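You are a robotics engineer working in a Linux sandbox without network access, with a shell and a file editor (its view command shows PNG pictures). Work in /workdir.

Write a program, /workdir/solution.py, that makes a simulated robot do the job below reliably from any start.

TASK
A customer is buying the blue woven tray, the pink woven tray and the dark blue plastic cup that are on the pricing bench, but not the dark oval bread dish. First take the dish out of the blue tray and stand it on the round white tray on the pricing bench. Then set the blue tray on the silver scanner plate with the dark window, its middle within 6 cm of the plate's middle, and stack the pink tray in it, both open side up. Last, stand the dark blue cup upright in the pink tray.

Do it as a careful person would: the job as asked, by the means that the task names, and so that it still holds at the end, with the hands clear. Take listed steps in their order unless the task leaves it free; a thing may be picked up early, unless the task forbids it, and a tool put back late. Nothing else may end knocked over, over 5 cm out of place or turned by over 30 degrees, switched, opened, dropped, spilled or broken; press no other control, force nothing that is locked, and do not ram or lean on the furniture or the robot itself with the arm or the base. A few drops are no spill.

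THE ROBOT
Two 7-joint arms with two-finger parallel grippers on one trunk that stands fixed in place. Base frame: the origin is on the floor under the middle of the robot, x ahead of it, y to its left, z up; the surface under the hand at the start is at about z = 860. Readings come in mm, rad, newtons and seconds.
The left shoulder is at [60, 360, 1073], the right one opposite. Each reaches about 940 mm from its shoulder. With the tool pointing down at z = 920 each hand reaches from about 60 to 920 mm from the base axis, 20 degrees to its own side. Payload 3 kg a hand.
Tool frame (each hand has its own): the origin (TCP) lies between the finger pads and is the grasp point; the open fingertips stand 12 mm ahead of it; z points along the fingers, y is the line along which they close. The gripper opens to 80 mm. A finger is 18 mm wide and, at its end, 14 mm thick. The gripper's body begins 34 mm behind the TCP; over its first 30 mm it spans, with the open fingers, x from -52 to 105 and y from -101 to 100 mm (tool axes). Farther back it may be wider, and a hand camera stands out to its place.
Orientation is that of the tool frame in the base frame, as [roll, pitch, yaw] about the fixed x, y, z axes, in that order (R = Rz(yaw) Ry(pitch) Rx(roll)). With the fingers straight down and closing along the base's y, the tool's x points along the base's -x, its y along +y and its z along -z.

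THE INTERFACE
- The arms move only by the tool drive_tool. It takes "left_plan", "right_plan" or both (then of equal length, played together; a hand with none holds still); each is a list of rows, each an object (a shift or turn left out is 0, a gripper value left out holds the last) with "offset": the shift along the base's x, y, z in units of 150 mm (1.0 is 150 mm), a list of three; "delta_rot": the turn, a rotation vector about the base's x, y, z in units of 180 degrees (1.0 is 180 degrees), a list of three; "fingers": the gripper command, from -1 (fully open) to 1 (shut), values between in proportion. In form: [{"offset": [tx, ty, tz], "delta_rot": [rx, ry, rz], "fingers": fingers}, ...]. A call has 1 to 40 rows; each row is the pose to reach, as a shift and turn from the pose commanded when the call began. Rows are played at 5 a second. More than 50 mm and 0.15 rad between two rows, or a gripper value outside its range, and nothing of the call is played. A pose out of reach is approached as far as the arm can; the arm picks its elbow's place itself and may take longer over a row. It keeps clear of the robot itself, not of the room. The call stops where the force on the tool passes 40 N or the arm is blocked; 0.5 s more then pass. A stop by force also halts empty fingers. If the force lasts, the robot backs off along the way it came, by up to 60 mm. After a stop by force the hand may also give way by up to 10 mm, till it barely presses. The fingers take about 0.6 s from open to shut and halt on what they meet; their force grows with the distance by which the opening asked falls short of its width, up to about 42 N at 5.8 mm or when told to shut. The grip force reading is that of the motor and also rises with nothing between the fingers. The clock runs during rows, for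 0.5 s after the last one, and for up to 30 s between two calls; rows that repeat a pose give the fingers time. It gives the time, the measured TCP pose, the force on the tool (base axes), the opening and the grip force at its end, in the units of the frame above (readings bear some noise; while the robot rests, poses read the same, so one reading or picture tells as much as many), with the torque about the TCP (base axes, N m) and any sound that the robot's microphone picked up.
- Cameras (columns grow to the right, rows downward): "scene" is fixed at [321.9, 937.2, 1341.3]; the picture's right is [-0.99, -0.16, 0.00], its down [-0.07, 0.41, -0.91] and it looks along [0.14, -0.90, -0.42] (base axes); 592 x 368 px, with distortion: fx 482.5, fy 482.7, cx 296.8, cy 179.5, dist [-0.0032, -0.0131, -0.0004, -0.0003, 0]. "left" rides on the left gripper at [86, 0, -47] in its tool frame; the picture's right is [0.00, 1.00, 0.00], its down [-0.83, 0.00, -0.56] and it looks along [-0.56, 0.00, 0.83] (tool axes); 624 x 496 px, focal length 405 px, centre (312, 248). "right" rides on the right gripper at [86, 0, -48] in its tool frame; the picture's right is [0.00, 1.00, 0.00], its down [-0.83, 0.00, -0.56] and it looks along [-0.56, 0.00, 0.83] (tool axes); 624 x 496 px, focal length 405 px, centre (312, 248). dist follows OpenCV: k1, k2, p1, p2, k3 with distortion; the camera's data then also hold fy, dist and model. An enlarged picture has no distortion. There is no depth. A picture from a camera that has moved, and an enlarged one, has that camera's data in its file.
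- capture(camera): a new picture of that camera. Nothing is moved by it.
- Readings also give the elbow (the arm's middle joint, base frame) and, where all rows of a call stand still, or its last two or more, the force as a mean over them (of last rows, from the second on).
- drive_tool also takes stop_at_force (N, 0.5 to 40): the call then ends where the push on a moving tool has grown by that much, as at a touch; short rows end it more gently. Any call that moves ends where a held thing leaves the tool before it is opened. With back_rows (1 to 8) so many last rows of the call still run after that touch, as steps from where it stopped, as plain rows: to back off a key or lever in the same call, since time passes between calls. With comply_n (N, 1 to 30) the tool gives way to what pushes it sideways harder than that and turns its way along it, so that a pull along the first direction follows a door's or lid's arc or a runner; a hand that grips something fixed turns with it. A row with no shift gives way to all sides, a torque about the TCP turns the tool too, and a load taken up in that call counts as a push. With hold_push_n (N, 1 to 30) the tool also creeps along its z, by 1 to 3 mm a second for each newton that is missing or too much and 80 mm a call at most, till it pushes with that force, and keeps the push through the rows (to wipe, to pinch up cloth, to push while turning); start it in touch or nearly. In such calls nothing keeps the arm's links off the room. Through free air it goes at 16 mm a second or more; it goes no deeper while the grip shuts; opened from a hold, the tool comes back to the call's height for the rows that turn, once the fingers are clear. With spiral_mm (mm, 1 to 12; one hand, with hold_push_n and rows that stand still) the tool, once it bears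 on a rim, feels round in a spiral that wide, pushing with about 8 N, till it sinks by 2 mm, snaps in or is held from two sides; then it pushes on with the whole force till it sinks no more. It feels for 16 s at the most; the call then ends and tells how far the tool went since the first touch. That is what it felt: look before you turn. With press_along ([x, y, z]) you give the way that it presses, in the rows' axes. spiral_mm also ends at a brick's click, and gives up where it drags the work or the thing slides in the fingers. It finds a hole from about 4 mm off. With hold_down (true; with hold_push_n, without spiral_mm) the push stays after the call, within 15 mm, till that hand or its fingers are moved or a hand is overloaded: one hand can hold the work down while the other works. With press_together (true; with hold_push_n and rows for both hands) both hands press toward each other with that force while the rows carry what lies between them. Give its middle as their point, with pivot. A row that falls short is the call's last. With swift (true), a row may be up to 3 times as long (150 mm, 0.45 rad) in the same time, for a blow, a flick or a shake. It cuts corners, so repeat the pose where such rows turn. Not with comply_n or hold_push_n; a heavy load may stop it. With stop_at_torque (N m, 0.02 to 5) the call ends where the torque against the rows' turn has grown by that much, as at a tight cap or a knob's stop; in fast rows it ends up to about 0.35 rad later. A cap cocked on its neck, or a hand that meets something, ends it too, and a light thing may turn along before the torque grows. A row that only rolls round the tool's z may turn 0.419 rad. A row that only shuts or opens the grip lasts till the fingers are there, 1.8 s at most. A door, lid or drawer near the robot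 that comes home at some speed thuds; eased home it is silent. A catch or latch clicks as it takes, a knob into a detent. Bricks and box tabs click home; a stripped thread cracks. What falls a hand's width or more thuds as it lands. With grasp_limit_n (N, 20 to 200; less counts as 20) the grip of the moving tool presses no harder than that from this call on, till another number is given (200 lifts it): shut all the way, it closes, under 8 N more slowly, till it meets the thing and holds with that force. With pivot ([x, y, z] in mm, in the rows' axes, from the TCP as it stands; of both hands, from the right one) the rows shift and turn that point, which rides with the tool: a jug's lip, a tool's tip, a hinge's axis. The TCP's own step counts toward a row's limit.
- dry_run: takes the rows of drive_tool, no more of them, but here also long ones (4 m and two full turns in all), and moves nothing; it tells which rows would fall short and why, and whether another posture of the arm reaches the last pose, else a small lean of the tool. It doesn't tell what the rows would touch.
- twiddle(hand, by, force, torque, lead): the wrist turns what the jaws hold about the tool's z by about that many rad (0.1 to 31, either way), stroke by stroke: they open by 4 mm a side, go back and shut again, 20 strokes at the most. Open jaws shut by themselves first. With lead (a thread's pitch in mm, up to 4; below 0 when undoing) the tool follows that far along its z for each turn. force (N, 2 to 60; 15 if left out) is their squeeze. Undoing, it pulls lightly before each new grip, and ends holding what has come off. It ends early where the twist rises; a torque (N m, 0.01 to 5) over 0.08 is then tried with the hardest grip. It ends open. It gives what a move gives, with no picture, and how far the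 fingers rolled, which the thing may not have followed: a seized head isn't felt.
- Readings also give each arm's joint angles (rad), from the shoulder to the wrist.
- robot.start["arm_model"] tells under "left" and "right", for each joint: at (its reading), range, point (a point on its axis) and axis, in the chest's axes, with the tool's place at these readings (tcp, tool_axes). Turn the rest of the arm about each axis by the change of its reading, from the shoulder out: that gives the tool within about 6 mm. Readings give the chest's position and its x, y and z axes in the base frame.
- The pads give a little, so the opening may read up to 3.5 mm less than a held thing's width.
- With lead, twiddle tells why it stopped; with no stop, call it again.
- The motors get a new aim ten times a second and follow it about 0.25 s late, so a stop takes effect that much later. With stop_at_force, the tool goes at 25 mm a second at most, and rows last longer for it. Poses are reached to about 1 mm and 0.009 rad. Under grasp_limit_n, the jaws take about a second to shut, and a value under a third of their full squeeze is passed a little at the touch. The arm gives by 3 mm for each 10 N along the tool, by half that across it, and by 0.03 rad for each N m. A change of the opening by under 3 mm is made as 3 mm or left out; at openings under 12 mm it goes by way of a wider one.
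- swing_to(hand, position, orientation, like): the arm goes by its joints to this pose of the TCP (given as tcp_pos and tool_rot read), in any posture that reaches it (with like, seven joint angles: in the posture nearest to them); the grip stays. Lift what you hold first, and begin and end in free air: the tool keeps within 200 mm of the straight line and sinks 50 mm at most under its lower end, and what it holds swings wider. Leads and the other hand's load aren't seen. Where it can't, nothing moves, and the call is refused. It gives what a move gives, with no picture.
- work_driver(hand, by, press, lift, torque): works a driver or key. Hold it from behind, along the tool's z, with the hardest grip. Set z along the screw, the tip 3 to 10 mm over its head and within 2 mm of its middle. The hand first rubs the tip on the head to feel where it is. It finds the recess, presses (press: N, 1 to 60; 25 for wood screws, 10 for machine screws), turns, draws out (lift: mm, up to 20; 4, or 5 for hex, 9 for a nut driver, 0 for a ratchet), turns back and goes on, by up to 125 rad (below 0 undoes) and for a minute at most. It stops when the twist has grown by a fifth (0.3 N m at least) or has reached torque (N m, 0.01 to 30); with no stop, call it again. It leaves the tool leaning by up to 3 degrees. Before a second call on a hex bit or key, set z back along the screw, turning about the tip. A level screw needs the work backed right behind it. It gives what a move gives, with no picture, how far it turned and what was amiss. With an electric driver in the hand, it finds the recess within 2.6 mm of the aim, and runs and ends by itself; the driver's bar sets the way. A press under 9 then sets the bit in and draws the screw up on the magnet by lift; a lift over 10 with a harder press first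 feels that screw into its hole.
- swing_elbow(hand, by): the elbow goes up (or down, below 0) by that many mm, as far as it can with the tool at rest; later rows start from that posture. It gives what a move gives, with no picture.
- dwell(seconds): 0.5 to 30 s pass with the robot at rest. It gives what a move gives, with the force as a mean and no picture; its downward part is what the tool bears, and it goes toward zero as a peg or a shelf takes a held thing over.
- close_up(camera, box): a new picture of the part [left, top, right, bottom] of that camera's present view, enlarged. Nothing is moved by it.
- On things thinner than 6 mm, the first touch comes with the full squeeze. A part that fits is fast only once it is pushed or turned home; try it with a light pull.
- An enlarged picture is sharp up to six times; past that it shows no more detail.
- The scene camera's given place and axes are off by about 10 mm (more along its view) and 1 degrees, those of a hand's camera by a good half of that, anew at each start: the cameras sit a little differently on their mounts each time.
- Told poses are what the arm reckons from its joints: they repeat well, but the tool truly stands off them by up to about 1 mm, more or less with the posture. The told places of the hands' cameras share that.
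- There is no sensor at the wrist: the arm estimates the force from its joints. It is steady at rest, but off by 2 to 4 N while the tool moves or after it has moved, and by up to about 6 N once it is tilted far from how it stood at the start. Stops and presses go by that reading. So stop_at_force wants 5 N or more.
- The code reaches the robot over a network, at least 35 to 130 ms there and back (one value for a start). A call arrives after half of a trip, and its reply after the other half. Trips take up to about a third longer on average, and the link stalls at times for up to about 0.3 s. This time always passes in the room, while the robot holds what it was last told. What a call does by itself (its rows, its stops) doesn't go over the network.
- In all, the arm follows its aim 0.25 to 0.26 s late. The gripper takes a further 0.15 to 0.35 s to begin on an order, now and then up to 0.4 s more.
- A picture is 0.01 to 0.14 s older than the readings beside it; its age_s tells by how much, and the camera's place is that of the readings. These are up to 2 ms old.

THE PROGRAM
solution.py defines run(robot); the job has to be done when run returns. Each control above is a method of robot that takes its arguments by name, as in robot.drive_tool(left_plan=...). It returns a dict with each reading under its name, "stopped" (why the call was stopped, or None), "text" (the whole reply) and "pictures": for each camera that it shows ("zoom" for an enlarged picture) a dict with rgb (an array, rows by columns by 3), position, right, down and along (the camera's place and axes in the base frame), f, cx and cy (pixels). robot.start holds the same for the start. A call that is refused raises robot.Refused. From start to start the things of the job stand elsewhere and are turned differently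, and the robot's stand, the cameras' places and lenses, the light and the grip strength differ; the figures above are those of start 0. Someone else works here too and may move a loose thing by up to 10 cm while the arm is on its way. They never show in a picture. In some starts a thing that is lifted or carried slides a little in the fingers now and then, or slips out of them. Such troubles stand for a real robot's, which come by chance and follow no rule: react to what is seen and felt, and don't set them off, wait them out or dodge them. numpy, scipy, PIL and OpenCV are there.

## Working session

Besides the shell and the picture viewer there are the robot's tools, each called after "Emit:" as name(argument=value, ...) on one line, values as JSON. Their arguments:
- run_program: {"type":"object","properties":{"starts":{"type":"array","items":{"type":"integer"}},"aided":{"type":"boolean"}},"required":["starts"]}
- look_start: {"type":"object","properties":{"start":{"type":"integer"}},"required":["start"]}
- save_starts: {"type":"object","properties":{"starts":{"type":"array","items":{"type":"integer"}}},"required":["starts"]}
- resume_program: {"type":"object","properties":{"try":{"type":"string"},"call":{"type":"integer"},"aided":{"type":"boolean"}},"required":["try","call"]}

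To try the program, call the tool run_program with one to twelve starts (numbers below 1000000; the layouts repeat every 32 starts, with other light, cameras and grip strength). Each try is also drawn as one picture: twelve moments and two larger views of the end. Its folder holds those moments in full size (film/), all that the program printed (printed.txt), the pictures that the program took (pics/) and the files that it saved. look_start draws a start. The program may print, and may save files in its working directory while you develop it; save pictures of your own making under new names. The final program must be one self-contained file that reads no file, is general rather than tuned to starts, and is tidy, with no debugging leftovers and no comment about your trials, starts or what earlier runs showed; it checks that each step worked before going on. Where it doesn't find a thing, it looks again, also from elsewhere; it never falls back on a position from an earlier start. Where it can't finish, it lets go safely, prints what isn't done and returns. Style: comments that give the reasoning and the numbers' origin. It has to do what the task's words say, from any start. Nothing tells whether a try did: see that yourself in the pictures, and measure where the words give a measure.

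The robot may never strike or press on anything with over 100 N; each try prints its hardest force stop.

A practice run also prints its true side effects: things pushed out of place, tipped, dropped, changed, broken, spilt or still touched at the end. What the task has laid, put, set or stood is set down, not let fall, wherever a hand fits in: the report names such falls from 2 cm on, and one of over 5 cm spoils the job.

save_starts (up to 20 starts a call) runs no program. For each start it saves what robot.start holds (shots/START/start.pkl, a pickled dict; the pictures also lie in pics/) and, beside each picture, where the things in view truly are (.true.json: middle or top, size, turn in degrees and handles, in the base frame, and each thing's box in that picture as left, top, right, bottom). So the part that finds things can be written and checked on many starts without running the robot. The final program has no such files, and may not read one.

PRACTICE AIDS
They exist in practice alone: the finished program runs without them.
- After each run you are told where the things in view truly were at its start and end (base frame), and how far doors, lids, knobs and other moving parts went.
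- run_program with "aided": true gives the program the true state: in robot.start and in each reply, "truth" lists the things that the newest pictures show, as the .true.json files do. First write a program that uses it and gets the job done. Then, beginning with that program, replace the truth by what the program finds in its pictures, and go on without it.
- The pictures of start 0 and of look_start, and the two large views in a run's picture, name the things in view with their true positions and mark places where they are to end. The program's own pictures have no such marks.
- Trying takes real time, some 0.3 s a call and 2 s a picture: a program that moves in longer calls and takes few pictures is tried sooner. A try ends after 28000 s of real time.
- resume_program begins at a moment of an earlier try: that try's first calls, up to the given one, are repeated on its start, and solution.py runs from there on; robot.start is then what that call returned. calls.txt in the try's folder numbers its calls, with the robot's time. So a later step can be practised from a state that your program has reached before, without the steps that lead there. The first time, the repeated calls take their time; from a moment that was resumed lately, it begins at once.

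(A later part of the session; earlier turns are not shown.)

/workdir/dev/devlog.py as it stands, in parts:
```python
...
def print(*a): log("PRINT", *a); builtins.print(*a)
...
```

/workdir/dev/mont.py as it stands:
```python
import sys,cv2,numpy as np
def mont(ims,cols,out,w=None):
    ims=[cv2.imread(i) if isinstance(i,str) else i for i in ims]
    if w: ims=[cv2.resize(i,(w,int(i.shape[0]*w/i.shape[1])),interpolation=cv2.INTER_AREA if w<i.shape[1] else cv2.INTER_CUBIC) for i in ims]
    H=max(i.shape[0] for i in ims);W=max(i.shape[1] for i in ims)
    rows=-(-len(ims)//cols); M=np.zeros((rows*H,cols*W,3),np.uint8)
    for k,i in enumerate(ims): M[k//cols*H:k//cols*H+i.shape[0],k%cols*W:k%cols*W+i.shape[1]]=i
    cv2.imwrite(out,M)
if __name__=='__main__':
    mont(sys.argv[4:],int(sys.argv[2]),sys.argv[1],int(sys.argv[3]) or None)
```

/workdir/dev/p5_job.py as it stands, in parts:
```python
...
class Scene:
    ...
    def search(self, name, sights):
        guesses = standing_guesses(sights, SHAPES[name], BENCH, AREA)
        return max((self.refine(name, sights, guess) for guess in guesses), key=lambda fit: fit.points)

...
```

Emit:
run_program(starts=[6,10,11,12,14,15,16,17,18,19], aided=true)

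```text
start 6: the program ran to its end; ended at 225 s after 129 calls; force stops 0; side effects: none; picture: runs/013_start6/film.png
truly, at the start (base frame, mm): bread dish middle [550.0, -410.0, 898.0], turned 0.0 degrees; round tray middle [425.0, -107.0, 876.0], turned -12.0 degrees; woven tray middle [550.0, -410.0, 891.0], turned -90.0 degrees; scanner plate top [710.0, -100.0, 862.0], turned -90.0 degrees; woven tray middle [616.0, 252.0, 891.0], turned -72.0 degrees; plastic cup middle [313.0, 206.0, 910.0], turned -155.0 degrees; new tray top [616.0, 252.0, 864.0], turned -72.0 degrees; print key middle [863.0, -428.0, 949.0], slid to -0.0 (shut 0.0, open 3.0); ticket printer middle [915.0, -390.0, 902.0], turned -90.0 degrees; printer lid middle [966.0, -390.0, 958.0], turned to -0.0 degrees (shut 0.0, open 95.0); barcode scanner trigger middle [956.0, 75.0, 985.0], turned to -0.0 degrees (shut 0.0, open 12.0); label roll middle [954.0, -390.0, 910.0], turned -90.0 degrees; delivery docket middle [750.0, -630.0, 860.0], turned -86.0 degrees; barcode scanner middle [990.0, 75.0, 956.0], turned -90.0 degrees
truly, at the end (base frame, mm): bread dish middle [410.0, -42.0, 897.0], turned 97.0 degrees; round tray middle [426.0, -58.0, 876.0], turned -2.0 degrees; woven tray middle [745.0, -99.0, 894.0], turned -173.0 degrees; scanner plate top [710.0, -100.0, 862.0], turned -90.0 degrees; woven tray middle [745.0, -99.0, 899.0], turned 7.0 degrees; plastic cup middle [743.0, -97.0, 922.0], turned -148.0 degrees; new tray top [745.0, -99.0, 872.0], turned 7.0 degrees
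truly, parts that move: print key slides from 0 (shut) to 3 (open) mm: -0 at the start, -0 to -0 on the way, -0 at the end; printer lid turns from 0 (shut) to 95 (open) degrees: -0 at the start, -0 to -0 on the way, -0 at the end; barcode scanner trigger turns from 0 (shut) to 12 (open) degrees: -0 at the start, -0 to -0 on the way, -0 at the end; price checker switch turns from -12 (shut) to 12 (open) degrees: 12 at the start, 12 to 12 on the way, 12 at the end; clear key slides from 0 (shut) to 3 (open) mm: -0 at the start, -0 to -0 on the way, -0 at the end
Setback: the dark blue cup is no longer where it was.
All done.

start 10: the program ran to its end; ended at 175 s after 116 calls; force stops 0; side effects: none; picture: runs/013_start10/film.png
truly, at the start (base frame, mm): bread dish middle [550.0, -410.0, 898.0], turned 0.0 degrees; round tray middle [365.0, -74.0, 876.0], turned 6.0 degrees; woven tray middle [550.0, -410.0, 891.0], turned -90.0 degrees; scanner plate top [710.0, -100.0, 862.0], turned -90.0 degrees; woven tray middle [666.0, 352.0, 891.0], turned 14.0 degrees; plastic cup middle [354.0, 263.0, 910.0], turned 139.0 degrees; new tray top [666.0, 352.0, 864.0], turned 14.0 degrees; print key middle [863.0, -428.0, 949.0], slid to -0.0 (shut 0.0, open 3.0); promotion sticker middle [592.0, -595.0, 861.0], turned -94.0 degrees
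truly, at the end (base frame, mm): bread dish middle [359.0, -73.0, 897.0], turned 90.0 degrees; round tray middle [365.0, -74.0, 876.0], turned 6.0 degrees; woven tray middle [683.0, -99.0, 893.0], turned 1.0 degrees; scanner plate top [710.0, -100.0, 862.0], turned -90.0 degrees; woven tray middle [683.0, -99.0, 898.0], turned 1.0 degrees; plastic cup middle [683.0, -100.0, 921.0], turned 139.0 degrees; new tray top [683.0, -99.0, 871.0], turned 1.0 degrees; barcode scanner trigger middle [956.0, 75.0, 985.0], turned to -0.0 degrees (shut 0.0, open 12.0); barcode scanner middle [990.0, 75.0, 956.0], turned -90.0 degrees; price checker switch middle [975.0, -80.0, 900.0], turned to 12.0 degrees (shut -12.0, open 12.0); clear key middle [975.0, -135.0, 900.0], slid to -0.0 (shut 0.0, open 3.0); lid middle [1005.0, 250.0, 1027.0], turned -80.0 degrees
truly, parts that move: print key slides from 0 (shut) to 3 (open) mm: -0 at the start, -0 to -0 on the way, -0 at the end; barcode scanner trigger turns from 0 (shut) to 12 (open) degrees: -0 at the start, -0 to -0 on the way, -0 at the end; price checker switch turns from -12 (shut) to 12 (open) degrees: 12 at the start, 12 to 12 on the way, 12 at the end; clear key slides from 0 (shut) to 3 (open) mm: -0 at the start, -0 to -0 on the way, -0 at the end; printer lid turns from 0 (shut) to 95 (open) degrees: -0 at the start, -0 to -0 on the way, -0 at the end; second label chest drawer slides from 0 (shut) to 655 (open) mm: 0 at the start, 0 to 0 on the way, 0 at the end
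All done.

start 11: the program ran to its end; ended at 180 s after 115 calls; force stops 0; side effects: none; picture: runs/013_start11/film.png
truly, at the start (base frame, mm): bread dish middle [550.0, -410.0, 898.0], turned 0.0 degrees; round tray middle [396.0, -44.0, 876.0], turned -79.0 degrees; woven tray middle [550.0, -410.0, 891.0], turned -90.0 degrees; scanner plate top [710.0, -100.0, 862.0], turned -90.0 degrees; woven tray middle [697.0, 382.0, 891.0], turned -163.0 degrees; plastic cup middle [370.0, 240.0, 910.0], turned -79.0 degrees; new tray top [697.0, 382.0, 864.0], turned -163.0 degrees; print key middle [863.0, -428.0, 949.0], slid to -0.0 (shut 0.0, open 3.0); ticket printer middle [915.0, -390.0, 902.0], turned -90.0 degrees; lid middle [1005.0, 250.0, 1027.0], turned -80.0 degrees; printer lid middle [966.0, -390.0, 958.0], turned to -0.0 degrees (shut 0.0, open 95.0); barcode scanner trigger middle [956.0, 75.0, 985.0], turned to -0.0 degrees (shut 0.0, open 12.0); label roll middle [954.0, -390.0, 910.0], turned -90.0 degrees; delivery docket middle [750.0, -630.0, 860.0], turned -86.0 degrees; barcode scanner middle [990.0, 75.0, 956.0], turned -90.0 degrees
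truly, at the end (base frame, mm): bread dish middle [383.0, -42.0, 897.0], turned 90.0 degrees; round tray middle [396.0, -44.0, 876.0], turned -79.0 degrees; woven tray middle [698.0, -84.0, 894.0], turned 0.0 degrees; scanner plate top [710.0, -100.0, 862.0], turned -90.0 degrees; woven tray middle [699.0, -84.0, 899.0], turned 180.0 degrees; plastic cup middle [699.0, -85.0, 922.0], turned -79.0 degrees; new tray top [699.0, -84.0, 872.0], turned 180.0 degrees
truly, parts that move: print key slides from 0 (shut) to 3 (open) mm: -0 at the start, -0 to -0 on the way, -0 at the end; printer lid turns from 0 (shut) to 95 (open) degrees: -0 at the start, -0 to -0 on the way, -0 at the end; barcode scanner trigger turns from 0 (shut) to 12 (open) degrees: -0 at the start, -0 to -0 on the way, -0 at the end; price checker switch turns from -12 (shut) to 12 (open) degrees: 12 at the start, 12 to 12 on the way, 12 at the end; clear key slides from 0 (shut) to 3 (open) mm: -0 at the start, -0 to -0 on the way, -0 at the end; top label chest drawer slides from 0 (shut) to 655 (open) mm: 0 at the start, 0 to 0 on the way, 0 at the end; second label chest drawer slides from 0 (shut) to 655 (open) mm: 0 at the start, 0 to 0 on the way, 0 at the end
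All done.

start 12: the program ran to its end; ended at 181 s after 115 calls; force stops 0; side effects: none; picture: runs/013_start12/film.png
truly, at the start (base frame, mm): bread dish middle [500.0, -460.0, 898.0], turned 0.0 degrees; round tray middle [350.0, -150.0, 876.0], turned -90.0 degrees; woven tray middle [500.0, -460.0, 891.0], turned -90.0 degrees; scanner plate top [660.0, -150.0, 862.0], turned -90.0 degrees; woven tray middle [542.0, 423.0, 891.0], turned 113.0 degrees; plastic cup middle [306.0, 139.0, 910.0], turned 131.0 degrees; new tray top [542.0, 423.0, 864.0], turned 113.0 degrees; print key middle [813.0, -478.0, 949.0], slid to -0.0 (shut 0.0, open 3.0); backing card middle [540.0, -680.0, 860.0], turned -94.0 degrees; ticket printer middle [865.0, -440.0, 902.0], turned -90.0 degrees
truly, at the end (base frame, mm): bread dish middle [332.0, -148.0, 897.0], turned 90.0 degrees; round tray middle [350.0, -150.0, 876.0], turned -90.0 degrees; woven tray middle [677.0, -149.0, 894.0], turned 0.0 degrees; scanner plate top [660.0, -150.0, 862.0], turned -90.0 degrees; woven tray middle [677.0, -149.0, 898.0], turned 0.0 degrees; plastic cup middle [677.0, -146.0, 921.0], turned 131.0 degrees; new tray top [677.0, -149.0, 871.0], turned 0.0 degrees
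truly, parts that move: print key slides from 0 (shut) to 3 (open) mm: -0 at the start, -0 to -0 on the way, -0 at the end; barcode scanner trigger turns from 0 (shut) to 12 (open) degrees: -0 at the start, -0 to -0 on the way, -0 at the end; price checker switch turns from -12 (shut) to 12 (open) degrees: 12 at the start, 12 to 12 on the way, 12 at the end; clear key slides from 0 (shut) to 3 (open) mm: -0 at the start, -0 to -0 on the way, -0 at the end; printer lid turns from 0 (shut) to 95 (open) degrees: -0 at the start, -0 to -0 on the way, -0 at the end; top label chest drawer slides from 0 (shut) to 655 (open) mm: 0 at the start, 0 to 0 on the way, 0 at the end; second label chest drawer slides from 0 (shut) to 655 (open) mm: 0 at the start, 0 to 0 on the way, 0 at the end; third label chest drawer slides from 0 (shut) to 655 (open) mm: 0 at the start, 0 to 0 on the way, 0 at the end
All done.

start 14: the program ran to its end; ended at 240 s after 145 calls; force stops 0; side effects: none; picture: runs/013_start14/film.png
truly, at the start (base frame, mm): bread dish middle [600.0, -360.0, 898.0], turned 0.0 degrees; round tray middle [486.0, -70.0, 876.0], turned 93.0 degrees; woven tray middle [600.0, -360.0, 891.0], turned -90.0 degrees; scanner plate top [760.0, -50.0, 862.0], turned -90.0 degrees; woven tray middle [668.0, 473.0, 891.0], turned 159.0 degrees; plastic cup middle [379.0, 432.0, 910.0], turned 41.0 degrees; new tray top [668.0, 473.0, 864.0], turned 159.0 degrees
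truly, at the end (base frame, mm): bread dish middle [464.0, -67.0, 897.0], turned 90.0 degrees; round tray middle [486.0, -70.0, 876.0], turned 93.0 degrees; woven tray middle [793.0, -49.0, 894.0], turned -179.0 degrees; scanner plate top [760.0, -50.0, 862.0], turned -90.0 degrees; woven tray middle [793.0, -49.0, 898.0], turned -179.0 degrees; plastic cup middle [766.0, -7.0, 921.0], turned 41.0 degrees; new tray top [793.0, -49.0, 871.0], turned -179.0 degrees
truly, parts that move: barcode scanner trigger turns from 0 (shut) to 12 (open) degrees: -0 at the start, -0 to -0 on the way, -0 at the end; price checker switch turns from -12 (shut) to 12 (open) degrees: 12 at the start, 12 to 12 on the way, 12 at the end; print key slides from 0 (shut) to 3 (open) mm: -0 at the start, -0 to -0 on the way, -0 at the end; printer lid turns from 0 (shut) to 95 (open) degrees: -0 at the start, -0 to -0 on the way, -0 at the end; clear key slides from 0 (shut) to 3 (open) mm: -0 at the start, -0 to -0 on the way, -0 at the end
Setback: there is no clear way for the dark blue cup.
All done.

start 15: the program ran to its end; ended at 192 s after 114 calls; force stops 0; side effects: none; picture: runs/013_start15/film.png
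truly, at the start (base frame, mm): bread dish middle [550.0, -460.0, 898.0], turned 0.0 degrees; round tray middle [468.0, -119.0, 877.0], turned -18.0 degrees; woven tray middle [550.0, -460.0, 891.0], turned -90.0 degrees; scanner plate top [710.0, -150.0, 862.0], turned -90.0 degrees; woven tray middle [619.0, 345.0, 891.0], turned -171.0 degrees; plastic cup middle [310.0, 200.0, 910.0], turned 84.0 degrees; new tray top [619.0, 345.0, 864.0], turned -171.0 degrees; barcode scanner trigger middle [956.0, 25.0, 985.0], turned to -0.0 degrees (shut 0.0, open 12.0); lid middle [1005.0, 200.0, 1027.0], turned -80.0 degrees
truly, at the end (base frame, mm): bread dish middle [446.0, -118.0, 898.0], turned 90.0 degrees; round tray middle [467.0, -119.0, 877.0], turned -18.0 degrees; woven tray middle [757.0, -149.0, 894.0], turned -173.0 degrees; scanner plate top [710.0, -150.0, 862.0], turned -90.0 degrees; woven tray middle [757.0, -149.0, 898.0], turned -173.0 degrees; plastic cup middle [755.0, -145.0, 921.0], turned 89.0 degrees; new tray top [757.0, -149.0, 871.0], turned -173.0 degrees
truly, parts that move: barcode scanner trigger turns from 0 (shut) to 12 (open) degrees: -0 at the start, -0 to -0 on the way, -0 at the end; price checker switch turns from -12 (shut) to 12 (open) degrees: 12 at the start, 12 to 12 on the way, 12 at the end; clear key slides from 0 (shut) to 3 (open) mm: -0 at the start, -0 to -0 on the way, -0 at the end; print key slides from 0 (shut) to 3 (open) mm: -0 at the start, -0 to -0 on the way, -0 at the end; printer lid turns from 0 (shut) to 95 (open) degrees: -0 at the start, -0 to -0 on the way, -0 at the end
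All done.

start 16: the program ran to its end; ended at 519 s after 278 calls; force stops 0; side effects: cup tipped; picture: runs/013_start16/film.png
truly, at the start (base frame, mm): bread dish middle [550.0, -360.0, 898.0], turned 0.0 degrees; round tray middle [400.0, -50.0, 876.0], turned -90.0 degrees; woven tray middle [550.0, -360.0, 891.0], turned -90.0 degrees; scanner plate top [710.0, -50.0, 862.0], turned -90.0 degrees; woven tray middle [695.0, 464.0, 891.0], turned 23.0 degrees; plastic cup middle [361.0, 335.0, 910.0], turned 135.0 degrees; new tray top [695.0, 464.0, 864.0], turned 23.0 degrees; print key middle [863.0, -378.0, 949.0], slid to -0.0 (shut 0.0, open 3.0); promotion sticker middle [592.0, -545.0, 861.0], turned -94.0 degrees; backing card middle [590.0, -580.0, 860.0], turned -94.0 degrees; lid middle [1005.0, 300.0, 1027.0], turned -80.0 degrees
truly, at the end (base frame, mm): bread dish middle [382.0, -50.0, 897.0], turned 90.0 degrees; round tray middle [400.0, -50.0, 876.0], turned -90.0 degrees; woven tray middle [724.0, -60.0, 894.0], turned -11.0 degrees; scanner plate top [710.0, -50.0, 862.0], turned -90.0 degrees; woven tray middle [724.0, -61.0, 898.0], turned -11.0 degrees; plastic cup middle [700.0, -168.0, 903.0], turned 81.0 degrees; new tray top [724.0, -61.0, 871.0], turned -11.0 degrees
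truly, parts that move: print key slides from 0 (shut) to 3 (open) mm: -0 at the start, -0 to -0 on the way, -0 at the end; barcode scanner trigger turns from 0 (shut) to 12 (open) degrees: -0 at the start, -0 to -0 on the way, -0 at the end; price checker switch turns from -12 (shut) to 12 (open) degrees: 12 at the start, 12 to 12 on the way, 12 at the end; printer lid turns from 0 (shut) to 95 (open) degrees: -0 at the start, -0 to -0 on the way, -0 at the end; clear key slides from 0 (shut) to 3 (open) mm: -0 at the start, -0 to -0 on the way, -0 at the end
Setback: the blue tray is not to be seen.
Setback: the blue tray is not to be seen.
Setback: the blue tray is not to be seen.
Setback: the blue tray is not to be seen.
Setback: the blue tray is not to be seen.
Setback: the blue tray is not to be seen.
Setback: the blue tray is not to be seen.
Setback: the blue tray is not to be seen.
Setback: the blue tray is not to be seen.
Setback: the blue tray is not to be seen.
Setback: the blue tray is not to be seen.
Setback: the blue tray is not to be seen.
Not done: set the blue tray on the scanner plate.
Not done: stack the pink tray in the blue one.
Not done: stand the cup in the pink tray.

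start 17: the program ran to its end; ended at 188 s after 129 calls; force stops 0; side effects: none; picture: runs/013_start17/film.png
truly, at the start (base frame, mm): bread dish middle [600.0, -360.0, 898.0], turned 0.0 degrees; round tray middle [440.0, 34.0, 876.0], turned 87.0 degrees; woven tray middle [600.0, -360.0, 891.0], turned -90.0 degrees; scanner plate top [760.0, -50.0, 862.0], turned -90.0 degrees; woven tray middle [709.0, 428.0, 891.0], turned 158.0 degrees; plastic cup middle [443.0, 375.0, 910.0], turned 81.0 degrees; new tray top [709.0, 428.0, 864.0], turned 158.0 degrees; print key middle [913.0, -378.0, 949.0], slid to -0.0 (shut 0.0, open 3.0); barcode scanner trigger middle [1007.0, 125.0, 985.0], turned to -0.0 degrees (shut 0.0, open 12.0); barcode scanner middle [1040.0, 125.0, 956.0], turned -90.0 degrees; lid middle [1055.0, 300.0, 1027.0], turned -80.0 degrees; ticket printer middle [965.0, -340.0, 902.0], turned -90.0 degrees
truly, at the end (base frame, mm): bread dish middle [431.0, 35.0, 897.0], turned 90.0 degrees; round tray middle [440.0, 34.0, 876.0], turned 87.0 degrees; woven tray middle [763.0, -52.0, 894.0], turned -166.0 degrees; scanner plate top [760.0, -50.0, 862.0], turned -90.0 degrees; woven tray middle [764.0, -52.0, 898.0], turned -166.0 degrees; plastic cup middle [764.0, -52.0, 921.0], turned 64.0 degrees; new tray top [764.0, -52.0, 871.0], turned -166.0 degrees
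truly, parts that move: print key slides from 0 (shut) to 3 (open) mm: -0 at the start, -0 to -0 on the way, -0 at the end; barcode scanner trigger turns from 0 (shut) to 12 (open) degrees: -0 at the start, -0 to -0 on the way, -0 at the end; price checker switch turns from -12 (shut) to 12 (open) degrees: 12 at the start, 12 to 12 on the way, 12 at the end; printer lid turns from 0 (shut) to 95 (open) degrees: -0 at the start, -0 to -0 on the way, -0 at the end; clear key slides from 0 (shut) to 3 (open) mm: -0 at the start, -0 to -0 on the way, -0 at the end
Setback: the dark blue cup is no longer where it was.
All done.

start 18: the program ran to its end; ended at 11 s after 11 calls; force stops 0; side effects: none; picture: runs/013_start18/film.png
truly, at the start (base frame, mm): bread dish middle [650.0, -310.0, 898.0], turned 0.0 degrees; round tray middle [467.0, 1.0, 876.0], turned -15.0 degrees; woven tray middle [650.0, -310.0, 891.0], turned -90.0 degrees; scanner plate top [810.0, 0.0, 862.0], turned -90.0 degrees; woven tray middle [785.0, 448.0, 891.0], turned -69.0 degrees; plastic cup middle [452.0, 370.0, 910.0], turned -116.0 degrees; new tray top [785.0, 448.0, 864.0], turned -69.0 degrees; promotion sticker middle [692.0, -495.0, 861.0], turned -94.0 degrees; backing card middle [690.0, -530.0, 860.0], turned -94.0 degrees; print key middle [963.0, -328.0, 949.0], slid to -0.0 (shut 0.0, open 3.0)
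truly, at the end (base frame, mm): bread dish middle [650.0, -310.0, 898.0], turned 0.0 degrees; round tray middle [467.0, 1.0, 876.0], turned -15.0 degrees; woven tray middle [650.0, -310.0, 891.0], turned -90.0 degrees; scanner plate top [810.0, 0.0, 862.0], turned -90.0 degrees; woven tray middle [785.0, 448.0, 891.0], turned -69.0 degrees; plastic cup middle [452.0, 370.0, 910.0], turned -116.0 degrees; new tray top [785.0, 448.0, 864.0], turned -69.0 degrees
truly, parts that move: print key slides from 0 (shut) to 3 (open) mm: -0 at the start, -0 to -0 on the way, -0 at the end
Stopped: the scanner plate is not to be seen.
Not done: stand the bread dish on the round white tray.
Not done: set the blue tray on the scanner plate.
Not done: stack the pink tray in the blue one.
Not done: stand the cup in the pink tray.

start 19: the program ran to its end; ended at 192 s after 117 calls; force stops 0; side effects: none; picture: runs/013_start19/film.png
truly, at the start (base frame, mm): bread dish middle [550.0, -410.0, 898.0], turned 0.0 degrees; round tray middle [407.0, -117.0, 876.0], turned 95.0 degrees; woven tray middle [550.0, -410.0, 891.0], turned -90.0 degrees; scanner plate top [710.0, -100.0, 862.0], turned -90.0 degrees; woven tray middle [603.0, 447.0, 891.0], turned -145.0 degrees; plastic cup middle [294.0, 151.0, 910.0], turned -170.0 degrees; new tray top [603.0, 447.0, 864.0], turned -145.0 degrees; barcode scanner trigger middle [956.0, 75.0, 985.0], turned to -0.0 degrees (shut 0.0, open 12.0); lid middle [1005.0, 250.0, 1027.0], turned -80.0 degrees; barcode scanner middle [990.0, 75.0, 956.0], turned -90.0 degrees
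truly, at the end (base frame, mm): bread dish middle [389.0, -115.0, 897.0], turned 90.0 degrees; round tray middle [407.0, -117.0, 876.0], turned 95.0 degrees; woven tray middle [727.0, -100.0, 894.0], turned -173.0 degrees; scanner plate top [710.0, -100.0, 862.0], turned -90.0 degrees; woven tray middle [727.0, -100.0, 898.0], turned -173.0 degrees; plastic cup middle [726.0, -97.0, 921.0], turned -164.0 degrees; new tray top [727.0, -100.0, 871.0], turned -173.0 degrees
truly, parts that move: barcode scanner trigger turns from 0 (shut) to 12 (open) degrees: -0 at the start, -0 to -0 on the way, -0 at the end; price checker switch turns from -12 (shut) to 12 (open) degrees: 12 at the start, 12 to 12 on the way, 12 at the end; clear key slides from 0 (shut) to 3 (open) mm: -0 at the start, -0 to -0 on the way, -0 at the end; print key slides from 0 (shut) to 3 (open) mm: -0 at the start, -0 to -0 on the way, -0 at the end; printer lid turns from 0 (shut) to 95 (open) degrees: -0 at the start, -0 to -0 on the way, -0 at the end; second label chest drawer slides from 0 (shut) to 655 (open) mm: 0 at the start, 0 to 0 on the way, 0 at the end
All done.
```

```bash
cat /tmp/t5_?.txt | grep -c . ; grep -h "NONE\|PARK\|rror" /tmp/t5_?.txt | cut -c1-250; cd /workdir/runs; grep -c "DOUBT\|LOST" 013*/out.txt; grep -h "cpu\|swing\|out of reach\|stopped in" 013*/out.txt | cut -c1-200
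```

```text
32
23 dish r c2.1 l16/30 g15/22 h81 t-90 | blue r c3.8 l21/20 g18/14 h89 t83 s0,0,-7 | pink NONE 3 | cup l c0.0 l5/5 g22/22 h81 t-13 s-51,375,77 34s
28 dish r c2.1 l16/30 g15/22 h81 t-90 | pink(PARK) l c0.6 l26/26 g22/20 h20 t0 s-102,385,-87 | blue r c1.4 l21/26 g18/14 h89 t90 s0,0,-0 | pink l c0.8 l26/20 g22/22 h83 t87 | cup l c1.8 l5/5 g22/22 h88 t90 s0,0,-0 36s
013_start10/out.txt:0
013_start11/out.txt:0
013_start12/out.txt:0
013_start14/out.txt:0
013_start15/out.txt:0
013_start16/out.txt:103
013_start17/out.txt:0
013_start18/out.txt:0
013_start19/out.txt:0
013_start6/out.txt:1
  #112 t172.2 l n13 [682.0, -32.1, 1144.2] F [2.6, 0.0, -0.8] op 79.7 0.0  left hand out of reach, approached as far as the arm can: row 2 (row 2: joint 4 at its end (1 is at the shoulder); short by 4
  #112 t172.2 r n13 [526.3, -342.8, 1378.0] F [0.0, -0.3, -0.7] op 79.7 0.1  left hand out of reach, approached as far as the arm can: row 2 (row 2: joint 4 at its end (1 is at the shoulder); short by
  #113 t173.0 l n12 [678.5, -25.7, 1151.0] F [0.3, 0.7, -1.7] op 79.7 0.1  left hand out of reach, approached as far as the arm can: row 1 (row 1: joint 4 at its end (1 is at the shoulder); short by 3
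cpu 23.425397854
cpu 22.88091561
cpu 22.47021768
  #71 swing right [0.183, 0.293, 0.014, 0.745, 0.11, 2.478, 0.269] None
  #96 swing left [0.035, 0.229, -0.024, 0.841, 0.019, 2.456, 0.021] None
  #145 swing left [0.045, 0.229, -0.038, 0.843, 0.017, 2.463, 0.016] None
cpu 30.250431032
cpu 24.349503267
  #61 t91.4 r n3 [583.8, -48.2, 912.8] F [1.1, -0.6, 3.1] op 44.0 0.1  right hand out of reach, approached as far as the arm can: row 1 (row 1: the arm can't take that pose from this posture; short by
  #163 swing left [0.958, -0.019, -0.92, 1.175, 0.003, 2.363, 0.045] None
  #176 swing left [0.857, -0.016, -0.82, 1.169, 0.002, 2.365, 0.04] None
  #189 swing left [0.75, -0.016, -0.714, 1.176, -0.002, 2.365, 0.04] None
  #190 swing right [0.833, 0.03, -0.646, 1.133, 0.127, 2.354, 0.26] None
  #203 swing left [0.546, -0.017, -0.515, 1.176, 0.003, 2.363, 0.035] None
  #204 swing right [0.429, 0.037, -0.229, 1.115, 0.119, 2.367, 0.267] None
  #241 swing left [0.862, -0.019, -0.82, 1.176, 0.0, 2.363, 0.044] None
  #242 swing right [0.62, 0.031, -0.426, 1.127, 0.126, 2.358, 0.264] None
  #255 swing left [0.738, -0.014, -0.705, 1.171, 0.0, 2.365, 0.037] None
  #268 swing left [0.901, -0.014, -0.864, 1.168, 0.0, 2.368, 0.035] None
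  #269 swing right [0.393, 0.035, -0.187, 1.119, 0.117, 2.363, 0.271] None
cpu 260.851104262
  #94 swing left [0.017, 0.213, -0.009, 0.866, 0.017, 2.443, 0.023] None
cpu 20.317780466
  #7 t8.4 l n10 [520.7, 237.5, 1392.9] F [0.1, 1.2, 0.7] op 80.0 0.0  left hand out of reach, approached as far as the arm can: row 7 (row 7: the arm is stretched; short by 11.0 mm and 0.0 rad)
  #7 t8.4 r n10 [526.2, -371.5, 1394.3] F [-1.2, 0.7, 0.2] op 80.0 0.0  left hand out of reach, approached as far as the arm can: row 7 (row 7: the arm is stretched; short by 11.0 mm and 0.0 rad)
  #8 t9.2 l n4 [522.2, 236.3, 1392.3] F [-0.3, 1.4, -0.2] op 80.0 0.1  left hand out of reach, approached as far as the arm can: row 1 (row 1: the arm is stretched; short by 33.0 mm and 0.0 rad)
  #9 t11.1 r n3 [533.7, -384.3, 1392.2] F [-0.1, 1.1, 1.3] op 80.0 0.1  right hand out of reach, approached as far as the arm can: row 1 (row 1: the arm is stretched; short by 32.0 mm and 0.0 rad)
cpu 1.273430474
  #61 t96.2 r n3 [599.2, -113.0, 911.1] F [0.4, -2.9, -0.2] op 43.9 0.1  right hand out of reach, approached as far as the arm can: row 1 (row 1: the arm can't take that pose from this posture; short 
  #67 swing right [2.314, 0.016, -2.217, 1.187, 0.072, 2.353, 0.14] None
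  #92 swing right [2.272, 0.0, -2.157, 1.159, 0.063, 2.365, 0.154] None
  #117 swing right [0.262, 0.005, -0.145, 1.15, 0.061, 2.37, 0.152] None
cpu 23.043175464
  #67 swing right [2.327, -0.005, -2.203, 1.152, 0.052, 2.363, 0.15] None
  #92 swing left [0.469, -0.012, -0.353, 1.176, 0.068, 2.347, 0.154] None
  #93 swing right [2.285, 0.003, -2.169, 1.162, 0.058, 2.36, 0.141] None
  #105 swing right [0.415, 0.003, -0.304, 1.154, 0.065, 2.37, 0.15] None
cpu 26.428038719
```

```bash
cd /workdir/runs; sed -n '/PLAN blue/,/PLAN cup/p' 013_start6/out.txt | cut -c1-230 | head -44; echo; sed -n '/PLAN cup/,/Setback/p' 013_start16/out.txt | cut -c1-230 | head -24
```

```text
PLAN blue right c2.6 pick (549.3 -538.1 908.5 y179.9 t154.0) goal (725.2 -100.4 862.0 y-75.0 t0.0) put (601.5 -133.4 908.5 y105.0 t159.0) 
  #44 t69.7 r n10 [549.7, -568.6, 1119.9] F [-0.1, -2.3, -1.8] op 79.5 0.0 
  #45 t71.4 r n5 [550.1, -568.5, 971.4] F [-0.3, -2.8, -0.9] op 43.5 0.2 
 see#47 round 424,-107,860 y-0 t0 [0.74 1.00] | blue 549,-410,860 y-0 t0 [0.59 0.94] | pink 616,252,860 y18 t0 [0.49 1.00] | dish 403,-106,863 y90 t0 [1.00 0.75]
    true 
  #48 t74.3 r n3 [550.0, -554.2, 942.0] F [-0.3, -1.3, 0.8] op 43.5 0.1 
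 see#50 round 424,-107,860 y-0 t0 [0.74 1.00] | blue 549,-410,860 y-0 t0 [0.55 0.94] | pink 616,252,860 y18 t0 [0.49 1.00] | dish 403,-107,863 y90 t0 [1.00 0.75]
    true 
  #51 t77.3 r n3 [549.3, -537.7, 908.8] F [0.0, -1.9, 0.5] op 43.5 0.1 
  #52 t79.2 r n3 [549.3, -537.6, 908.9] F [-0.2, -1.4, 0.4] op 1.8 21.5 
  #53 t80.6 r n4 [549.3, -537.3, 938.5] F [0.7, -1.8, -3.5] op 2.5 20.7 
 grip blue d [-0.6  0.  -2.4] [-4.7  0.9  0.3] centre [ 549.6 -410.8  906.3] y-0.2 t5.4
 see#55 round 424,-107,860 y-0 t0 [0.74 1.00] | pink 616,252,860 y18 t0 [0.49 1.00] | dish 403,-107,863 y90 t0 [1.00 0.75]
    true tray 550,-409,861 y0 t5 | tray 550,-409,863 y0 t5
  #56 t91.7 r n39 [601.5, -134.0, 970.9] F [0.4, -1.9, -3.2] op 5.5 20.9 
 grip blue d [ 0.6  0.1 -1.3] [-9.2 -1.  -0.5] centre [ 721.3 -100.3  928.7] y-74.6 t9.4
 see#58 round 425,-58,860 y-0 t0 [0.53 1.00] | pink 616,252,860 y18 t0 [0.49 1.00] | dish 409,-43,863 y97 t0 [1.00 0.88]
    true dish 410,-42,863 y97 t0 | round 426,-58,860 y-2 t0 | tray 723,-100,871 y-74 t9
  #59 t96.5 r n7 [611.8, -116.2, 982.2] F [-0.4, -2.1, -2.8] op 5.5 21.3 
 final goal (740.2 -100.4 862.0 y-83.0 t0.0) put (611.5 -116.2 911.9 y96.8 t159.0)
  #60 t100.2 r n12 [612.5, -114.8, 917.7] F [-1.8, -1.7, 8.6] op 6.5 21.1 
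  #61 t102.3 r n3 [612.7, -114.7, 918.1] F [-0.4, -2.3, -1.0] op 44.2 0.0 
  #62 t103.7 r n4 [567.7, -120.8, 966.1] F [0.0, -1.3, -0.4] op 44.2 0.0 
  #63 t106.4 r n5 [567.2, -120.4, 1121.0] F [-0.6, -1.4, -0.9] op 44.2 0.1 
  #67 swing right [2.327, -0.005, -2.203, 1.152, 0.052, 2.363, 0.15] None
 see#67 round 426,-58,860 y-0 t0 [0.81 1.00] | blue 744,-100,862 y-83 t0 [0.74 1.00] | pink 617,252,860 y18 t0 [1.00 1.00] | dish 410,-42,863 y97 t0 [1.00 0.70] | cup 313,206,860 y0 t0 [1.00 0.99]
    true tray 744,-99,862 y-83 t0
PLAN pink left c0.6 pick (576.7 373.2 908.5 y18.3 t154.0) goal (743.5 -99.9 867.0 y97.1 t0.0) put (616.5 -115.8 942.5 y97.1 t160.0) 
  #69 t120.9 l n24 [567.3, 402.7, 1119.6] F [-0.6, 0.2, -1.1] op 80.0 0.0 
  #70 t122.5 l n5 [567.5, 402.2, 971.1] F [-0.9, -0.9, 0.4] op 43.9 0.1 
 see#72 round 425,-58,860 y-0 t0 [0.80 1.00] | blue 742,-101,862 y-83 t0 [1.00 1.00] | pink 615,252,860 y18 t0 [0.49 1.00] | dish 409,-43,863 y97 t0 [1.00 0.77]
    true cup 1010,410,860 y-23 t0
  #73 t125.6 l n3 [569.8, 389.1, 941.6] F [-0.1, -0.1, 0.8] op 43.9 0.1 
 see#75 round 425,-58,860 y-0 t0 [0.80 1.00] | blue 742,-101,862 y-83 t0 [1.00 1.00] | pink 615,251,860 y18 t0 [0.49 1.00] | dish 409,-42,863 y97 t0 [1.00 0.75]
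    true 
  #76 t128.7 l n3 [575.4, 373.1, 908.8] F [-1.0, 0.6, -1.2] op 43.9 0.1 
  #77 t131.1 l n3 [575.4, 373.3, 908.4] F [-0.4, 0.3, 1.1] op 1.8 20.8 
  #78 t132.6 l n4 [575.0, 373.4, 938.3] F [0.8, 0.8, -2.3] op 1.8 21.4 
 grip pink d [-0.5  0.1  0.5] [-0.5  0.  -0.3] centre [614.2 252.3 918.3] y17.7 t1.1
 see#80 round 425,-58,860 y-0 t0 [0.80 1.00] | blue 742,-101,862 y-83 t0 [1.00 1.00] | dish 409,-42,863 y97 t0 [1.00 0.74]
    true tray 615,253,882 y18 t2 | tray 615,253,883 y18 t1
  #81 t141.8 l n38 [614.8, -117.1, 990.4] F [1.7, -0.7, -1.6] op 1.8 21.3 
 grip pink d [-0.3  0.6  1.4] [-0.4 -0.1  0.3] centre [ 740.2 -101.2  972.4] y96.9 t0.7
 see#83 round 425,-58,860 y-0 t0 [0.49 0.92] | blue 744,-100,862 y-83 t0 [0.35 1.00] | dish DOUBT

PLAN cup left c1.4 pick (377.3 363.0 945.0 y150.0 t174.5) goal (699.5 -48.7 871.0 y-0.0 t0.0) put (716.7 -19.0 954.0 y150.0 t174.5) 
  #92 t136.2 l n9 [381.1, 369.0, 1120.4] F [-2.3, -1.2, -2.4] op 79.5 0.1 
  #93 t137.6 l n4 [381.9, 369.1, 1015.3] F [-2.4, -0.3, -1.1] op 43.5 0.1 
 see#95 round 400,-50,860 y-0 t0 [0.74 0.97] | pink 699,-48,867 y90 t0 [1.00 1.00] | dish 381,-50,863 y90 t0 [1.00 0.77] | cup 360,335,860 y-0 t0 [0.93 1.00]
    true 
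  #96 t140.3 l n3 [379.9, 367.6, 982.3] F [0.0, 0.2, 0.0] op 43.5 0.0 
 see#98 round 400,-50,860 y-0 t0 [0.75 1.00] | pink 699,-48,867 y90 t0 [1.00 1.00] | dish 381,-50,863 y90 t0 [1.00 0.78] | cup 360,335,860 y-0 t0 [0.88 1.00]
    true 
  #99 t143.1 l n3 [378.0, 364.6, 945.4] F [0.8, -0.3, 0.0] op 43.5 0.1 
  #100 t144.7 l n3 [378.0, 364.7, 945.6] F [0.7, -0.5, 0.6] op 4.5 35.6 
  #101 t146.0 l n4 [377.4, 364.7, 976.0] F [-0.5, -1.0, -2.8] op 4.5 36.6 
 grip cup d [ 0.4 -0.6  0.6] [-0.  -0.4  0.1] centre [360.5 335.6 941.2] y-0.4 t0.4
 see#103 round 400,-50,860 y-0 t0 [0.74 1.00] | pink 699,-48,867 y90 t0 [1.00 1.00] | dish 381,-50,863 y90 t0 [1.00 0.77]
    true cup 361,336,890 y134 t0
  #104 t153.6 l n30 [715.9, -18.7, 1033.2] F [-0.9, -0.8, -2.5] op 2.2 35.8 
 grip cup d [-0. -0.  0.] [-0. -0. -0.] centre [699.2 -47.9 998.5] y-0.4 t0.1
 see#106 round 399,-50,860 y-0 t0 [0.74 0.98] | pink 724,-60,867 y80 t0 [0.80 0.88] | dish 381,-50,863 y90 t0 [1.00 0.78]
    true tray 724,-60,862 y79 t0 | tray 724,-61,866 y79 t0 | cup 669,-34,914 y112 t36
  #107 t157.5 l n8 [729.9, -26.0, 1033.0] F [-2.2, 1.5, -1.8] op 2.1 36.0 
 final goal (723.7 -59.5 871.0 y19.6 t0.0) put (729.4 -26.4 953.5 y169.5 t174.5)
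  #108 t161.6 l n9 [730.6, -26.1, 955.0] F [-1.0, -0.9, 0.3] op 2.2 35.9 
  #109 t163.1 l n3 [730.1, -26.0, 953.8] F [-2.4, -2.2, -1.8] op 44.0 0.1 
  #110 t164.5 l n4 [730.3, -19.5, 1023.7] F [-1.4, -0.5, -1.8] op 44.0 0.0 
  #111 t166.1 l n4 [730.6, -19.2, 1120.6] F [-1.0, -1.1, -0.2] op 44.0 0.1 
```

```bash
cd /workdir; ls runs/013_start18/pics; python3 dev/mont.py view/a.png 3 600 $(ls runs/013_start18/pics/*.png | tail -6)
```

```text
000_left.json
000_left.png
000_right.json
000_right.png
000_scene.json
000_scene.png
002_left.json
002_left.png
003_right.json
003_right.png
005_left.json
005_left.png
006_right.json
006_right.png
012_left.json
012_left.png
013_right.json
013_right.png
```

View /workdir/view/a.png

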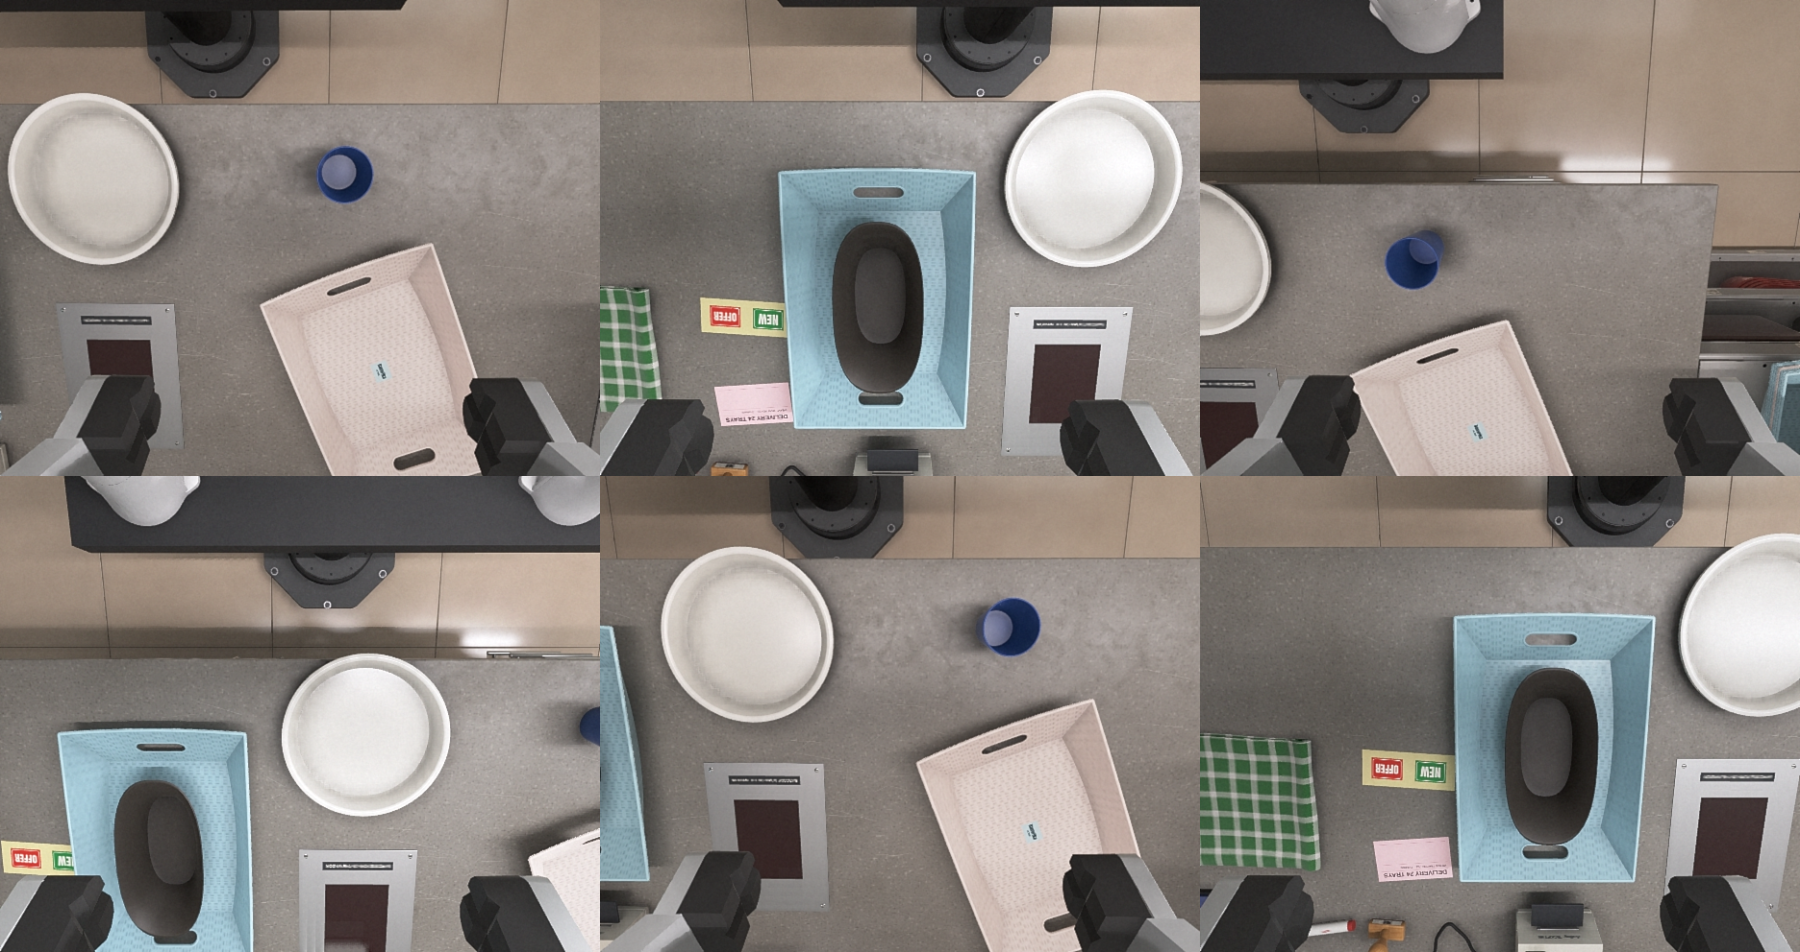

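```bash
cd /workdir/runs; cat > ../dev/grips.py <<'E'
import re,sys,glob
for f in sorted(sum((glob.glob('/workdir/runs/%s*/out.txt'%a) for a in sys.argv[1:]),[])):
    out=[]; cur=None; force=0
    for l in open(f):
        if l.startswith('PLAN'): cur=[l.split()[1]+'-'+l.split()[2][0]]; out.append(cur)
        m=re.search(r'op ([\d.]+) ([\d.]+)',l)
        if m and cur is not None and float(m[1])<30: cur.append(m[1]); force=m[2]
        m=re.match(r' grip \w+ d \[(.*?)\] \[(.*?)\]',l)
        if m:
            d=[float(x) for x in m[1].split()]; r=[float(x) for x in m[2].split()]
            if max(map(abs,d))>2 or max(map(abs,r))>1.8: cur.append('(d%.0f,%.0f,%.0f r%.0f,%.0f,%.0f)'%(*d,*r))
    print(f.split('/')[3][4:],force,'N |',' | '.join(' '.join(c) for c in out))
E
python3 ../dev/grips.py 010 011 013; sed -n '/PLAN blue/,/final/p' 011_start6/out.txt | grep -v "see#\|true $" | cut -c1-200
```

```text
start0 41.7 N | dish-r 5.4 3.0 3.0 3.0 3.0 | blue-r 1.8 1.8 1.8 1.8 3.9 | pink-l 2.7 1.8 1.8 1.8 1.8 | cup-l | cup-l 3.3 3.3 3.3 3.3 3.3
start13 40.0 N | dish-r 5.5 3.0 3.0 3.0 3.0 | blue-r 1.7 1.7 1.7 1.7 9.3 | pink-l 1.7 1.7 1.7 1.7 (d-0,1,3 r-1,0,-0) 1.7 1.7 | cup-l 4.6 4.4 4.4 4.4 4.4
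start1 19.8 N | dish-r 6.4 3.0 3.0 3.0 3.0 | blue-r 1.8 1.8 1.8 1.8 1.8 4.6 | pink-l 1.8 1.8 1.8 1.8 1.8 3.8 | cup-r 4.8 4.8 4.8 4.8 4.8
start2 25.1 N | dish-r 6.2 3.0 3.0 (d-3,1,1 r-1,0,1) 3.0 3.0 | dish-r | blue-r 1.8 1.8 1.8 (d-2,-0,0 r-0,0,0) 1.8 4.2 | pink-l 1.8 1.8 1.8 1.8 1.8 1.8 | cup-l 4.6 4.6 4.6 4.6 4.6
start3 31.9 N | dish-r 5.8 3.1 3.1 3.1 3.1 | blue-r 1.8 1.8 1.8 1.8 2.5 | pink-l 1.8 1.8 1.8 1.8 1.8 | cup-l | cup-l 4.0 4.0 3.8 3.8 3.8
start5 32.1 N | dish-r 6.1 2.9 2.9 (d-2,-1,2 r-0,-2,-1) 2.9 2.9 | blue-r 1.7 1.7 1.7 1.7 1.7 1.7 | pink-l 1.7 1.7 0.0 | pink-l 4.6 1.7 1.7 1.7 1.7 1.7 | cup-l 3.2 3.2 3.2 3.2 3.2
start6 20.6 N | dish-r 6.5 3.0 3.0 3.0 3.0 | blue-r 1.8 1.8 1.8 1.8 2.9 | pink-l 1.8 3.1 (d-1,1,-4 r-7,-0,-0) 3.1 3.1 3.1 2.7 | cup-l 4.6 4.6 4.6 4.6 4.6 4.6 4.6
start7 32.0 N | dish-r 5.8 3.0 3.0 3.0 3.0 | blue-r 1.8 1.8 1.8 (d-2,1,1 r-0,0,0) 1.8 2.8 | pink-l 1.8 1.8 1.8 1.8 1.8 1.8 | cup-r 4.4 4.4 4.4 4.4 4.4
start8 37.2 N | dish-r 5.5 3.0 3.0 (d-2,-0,0 r-1,0,1) 3.0 3.0 | blue-r 2.7 1.7 1.7 (d-3,2,-0 r4,-2,1) 1.7 1.7 | pink-l 1.7 1.7 1.7 1.7 1.7 1.7 | cup-l 0.0 | cup-l 4.6 4.6 4.6 4.6 4.6 | dish-r 2.7 3.0 3.0 3.0
start9 33.6 N | dish-r 5.7 3.0 3.0 3.0 3.0 | blue-r 1.9 1.9 1.9 1.9 1.9 2.7 | pink-l 2.7 1.9 1.9 (d-1,1,2 r-0,-1,-0) 1.9 1.9 | cup-l 3.8 3.8 3.8 3.8 3.8
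start10 26.7 N | dish-r 6.0 2.9 2.6 (d-1,-1,-1 r-2,0,0) 2.6 2.6 | blue-r 1.9 3.1 (d-1,-1,-1 r6,-1,0) 2.9 2.9 2.6 | pink-l 1.9 1.9 1.9 (d-1,-0,3 r-0,-0,0) 1.9 1.9 | cup-l 4.6 4.6 4.6 4.6 4.6
start11 30.3 N | dish-r 5.8 3.1 3.1 3.1 3.1 | blue-r 1.7 1.7 1.7 1.7 (d1,-0,2 r1,0,0) 1.7 2.7 | pink-l 1.7 1.7 1.7 (d0,0,3 r-1,-0,0) 1.7 1.7 | cup-l 4.4 4.4 4.4 4.4 4.4
start12 33.1 N | dish-r 5.6 3.0 3.0 (d-0,0,-1 r-2,-5,1) 3.0 2.6 | blue-r 2.6 1.7 1.7 (d0,-0,2 r1,0,0) 1.7 2.6 | pink-l 1.7 1.7 1.7 1.7 (d-4,-1,1 r-0,-0,-0) 1.7 1.7 | cup-r 4.6 4.6 4.6 4.6 4.6
start14 29.9 N | dish-r 5.9 3.1 3.1 3.1 3.1 | blue-r 1.9 1.9 1.9 1.9 1.9 1.9 | pink-l 1.9 1.9 1.9 (d-2,1,2 r0,-0,-0) 1.9 1.9 | cup-l 3.7 3.7 3.7 3.7 3.7 | cup-l 4.0 4.0 4.0 4.0 4.0
start15 26.6 N | dish-r 6.3 3.1 3.1 3.1 3.1 | blue-r 1.8 1.8 1.8 1.8 5.9 | pink-l 1.8 1.8 (d0,2,-0 r-1,0,-0) 1.8 1.8 1.8 | cup-r 3.8 3.8 3.8 3.8 3.8
start16 35.9 N | dish-r 5.6 3.0 (d-0,0,-2 r0,0,-0) 3.0 2.9 2.7 | blue-r 2.7 1.8 1.8 1.8 2.6 | pink-l 1.8 1.8 1.8 (d-0,0,2 r-0,-0,0) 1.8 1.8 | cup-l 4.5 4.5 2.2 2.1 2.2
start17 21.9 N | dish-r 6.3 3.0 3.0 3.0 3.0 | blue-r 1.8 1.8 1.8 1.8 1.8 | pink-l 1.8 1.8 1.8 1.8 1.8 | cup-l | cup-l 3.9 3.9 3.9 3.9 3.9
start18 0 N | 
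start19 24.0 N | dish-r 6.1 3.0 3.0 3.0 2.9 | blue-r 1.7 1.7 1.7 1.7 2.7 | pink-l 1.7 1.7 1.7 1.7 1.7 | cup-r 4.2 4.2 4.2 4.2 4.2
start6 20.2 N | dish-r 6.1 3.0 3.0 3.0 3.0 | blue-r 1.8 2.5 (d-1,0,-2 r-5,1,0) 5.5 (d1,0,-1 r-9,-1,-0) 5.5 6.5 | pink-l 1.8 1.8 1.8 1.8 1.8 | cup-r | cup-r 3.8 3.8 3.8 3.8 3.8
PLAN blue right c2.5 pick (549.4 -538.0 908.5 y179.9 t154.0) goal (725.2 -100.2 862.0 y-75.0 t0.0) put (601.5 -133.3 908.5 y105.0 t159.0) (False,)
  #41 t68.7 r n10 [549.2, -569.1, 1119.7] F [0.1, -2.1, -1.2] op 79.5 0.0 
  #42 t70.3 r n5 [548.8, -568.7, 971.4] F [-0.7, -1.4, -0.8] op 43.5 0.0 
  #45 t75.0 r n5 [550.3, -538.5, 908.6] F [-0.7, -1.9, 0.9] op 43.5 0.1 
  #46 t76.6 r n3 [550.3, -538.5, 908.9] F [-0.6, -1.9, 1.2] op 1.8 20.9 
  #47 t78.0 r n4 [550.0, -538.0, 938.8] F [0.6, -1.4, -2.8] op 1.8 20.3 
 grip blue d [ 0.2 -0.2  0.3] [-1. -0.  0.] centre [ 550.1 -410.4  918.3] y0.1 t1.3
    true tray 550,-410,883 y0 t1
  #50 t89.8 r n40 [612.9, -115.4, 944.2] F [-0.1, -1.1, -3.8] op 1.8 21.2 
 grip blue d [-0.7  0.3  1.2] [-0.6  0.   0. ] centre [738.9 -98.9 926. ] y-82.8 t0.7
    true tray 739,-99,892 y-83 t1
  #53 t93.5 r n5 [602.3, -133.6, 953.4] F [-0.4, -0.4, -4.1] op 1.8 21.1 
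 final goal (725.2 -100.2 862.0 y-75.0 t0.0) put (602.4 -133.6 907.2 y104.9 t159.0)
```

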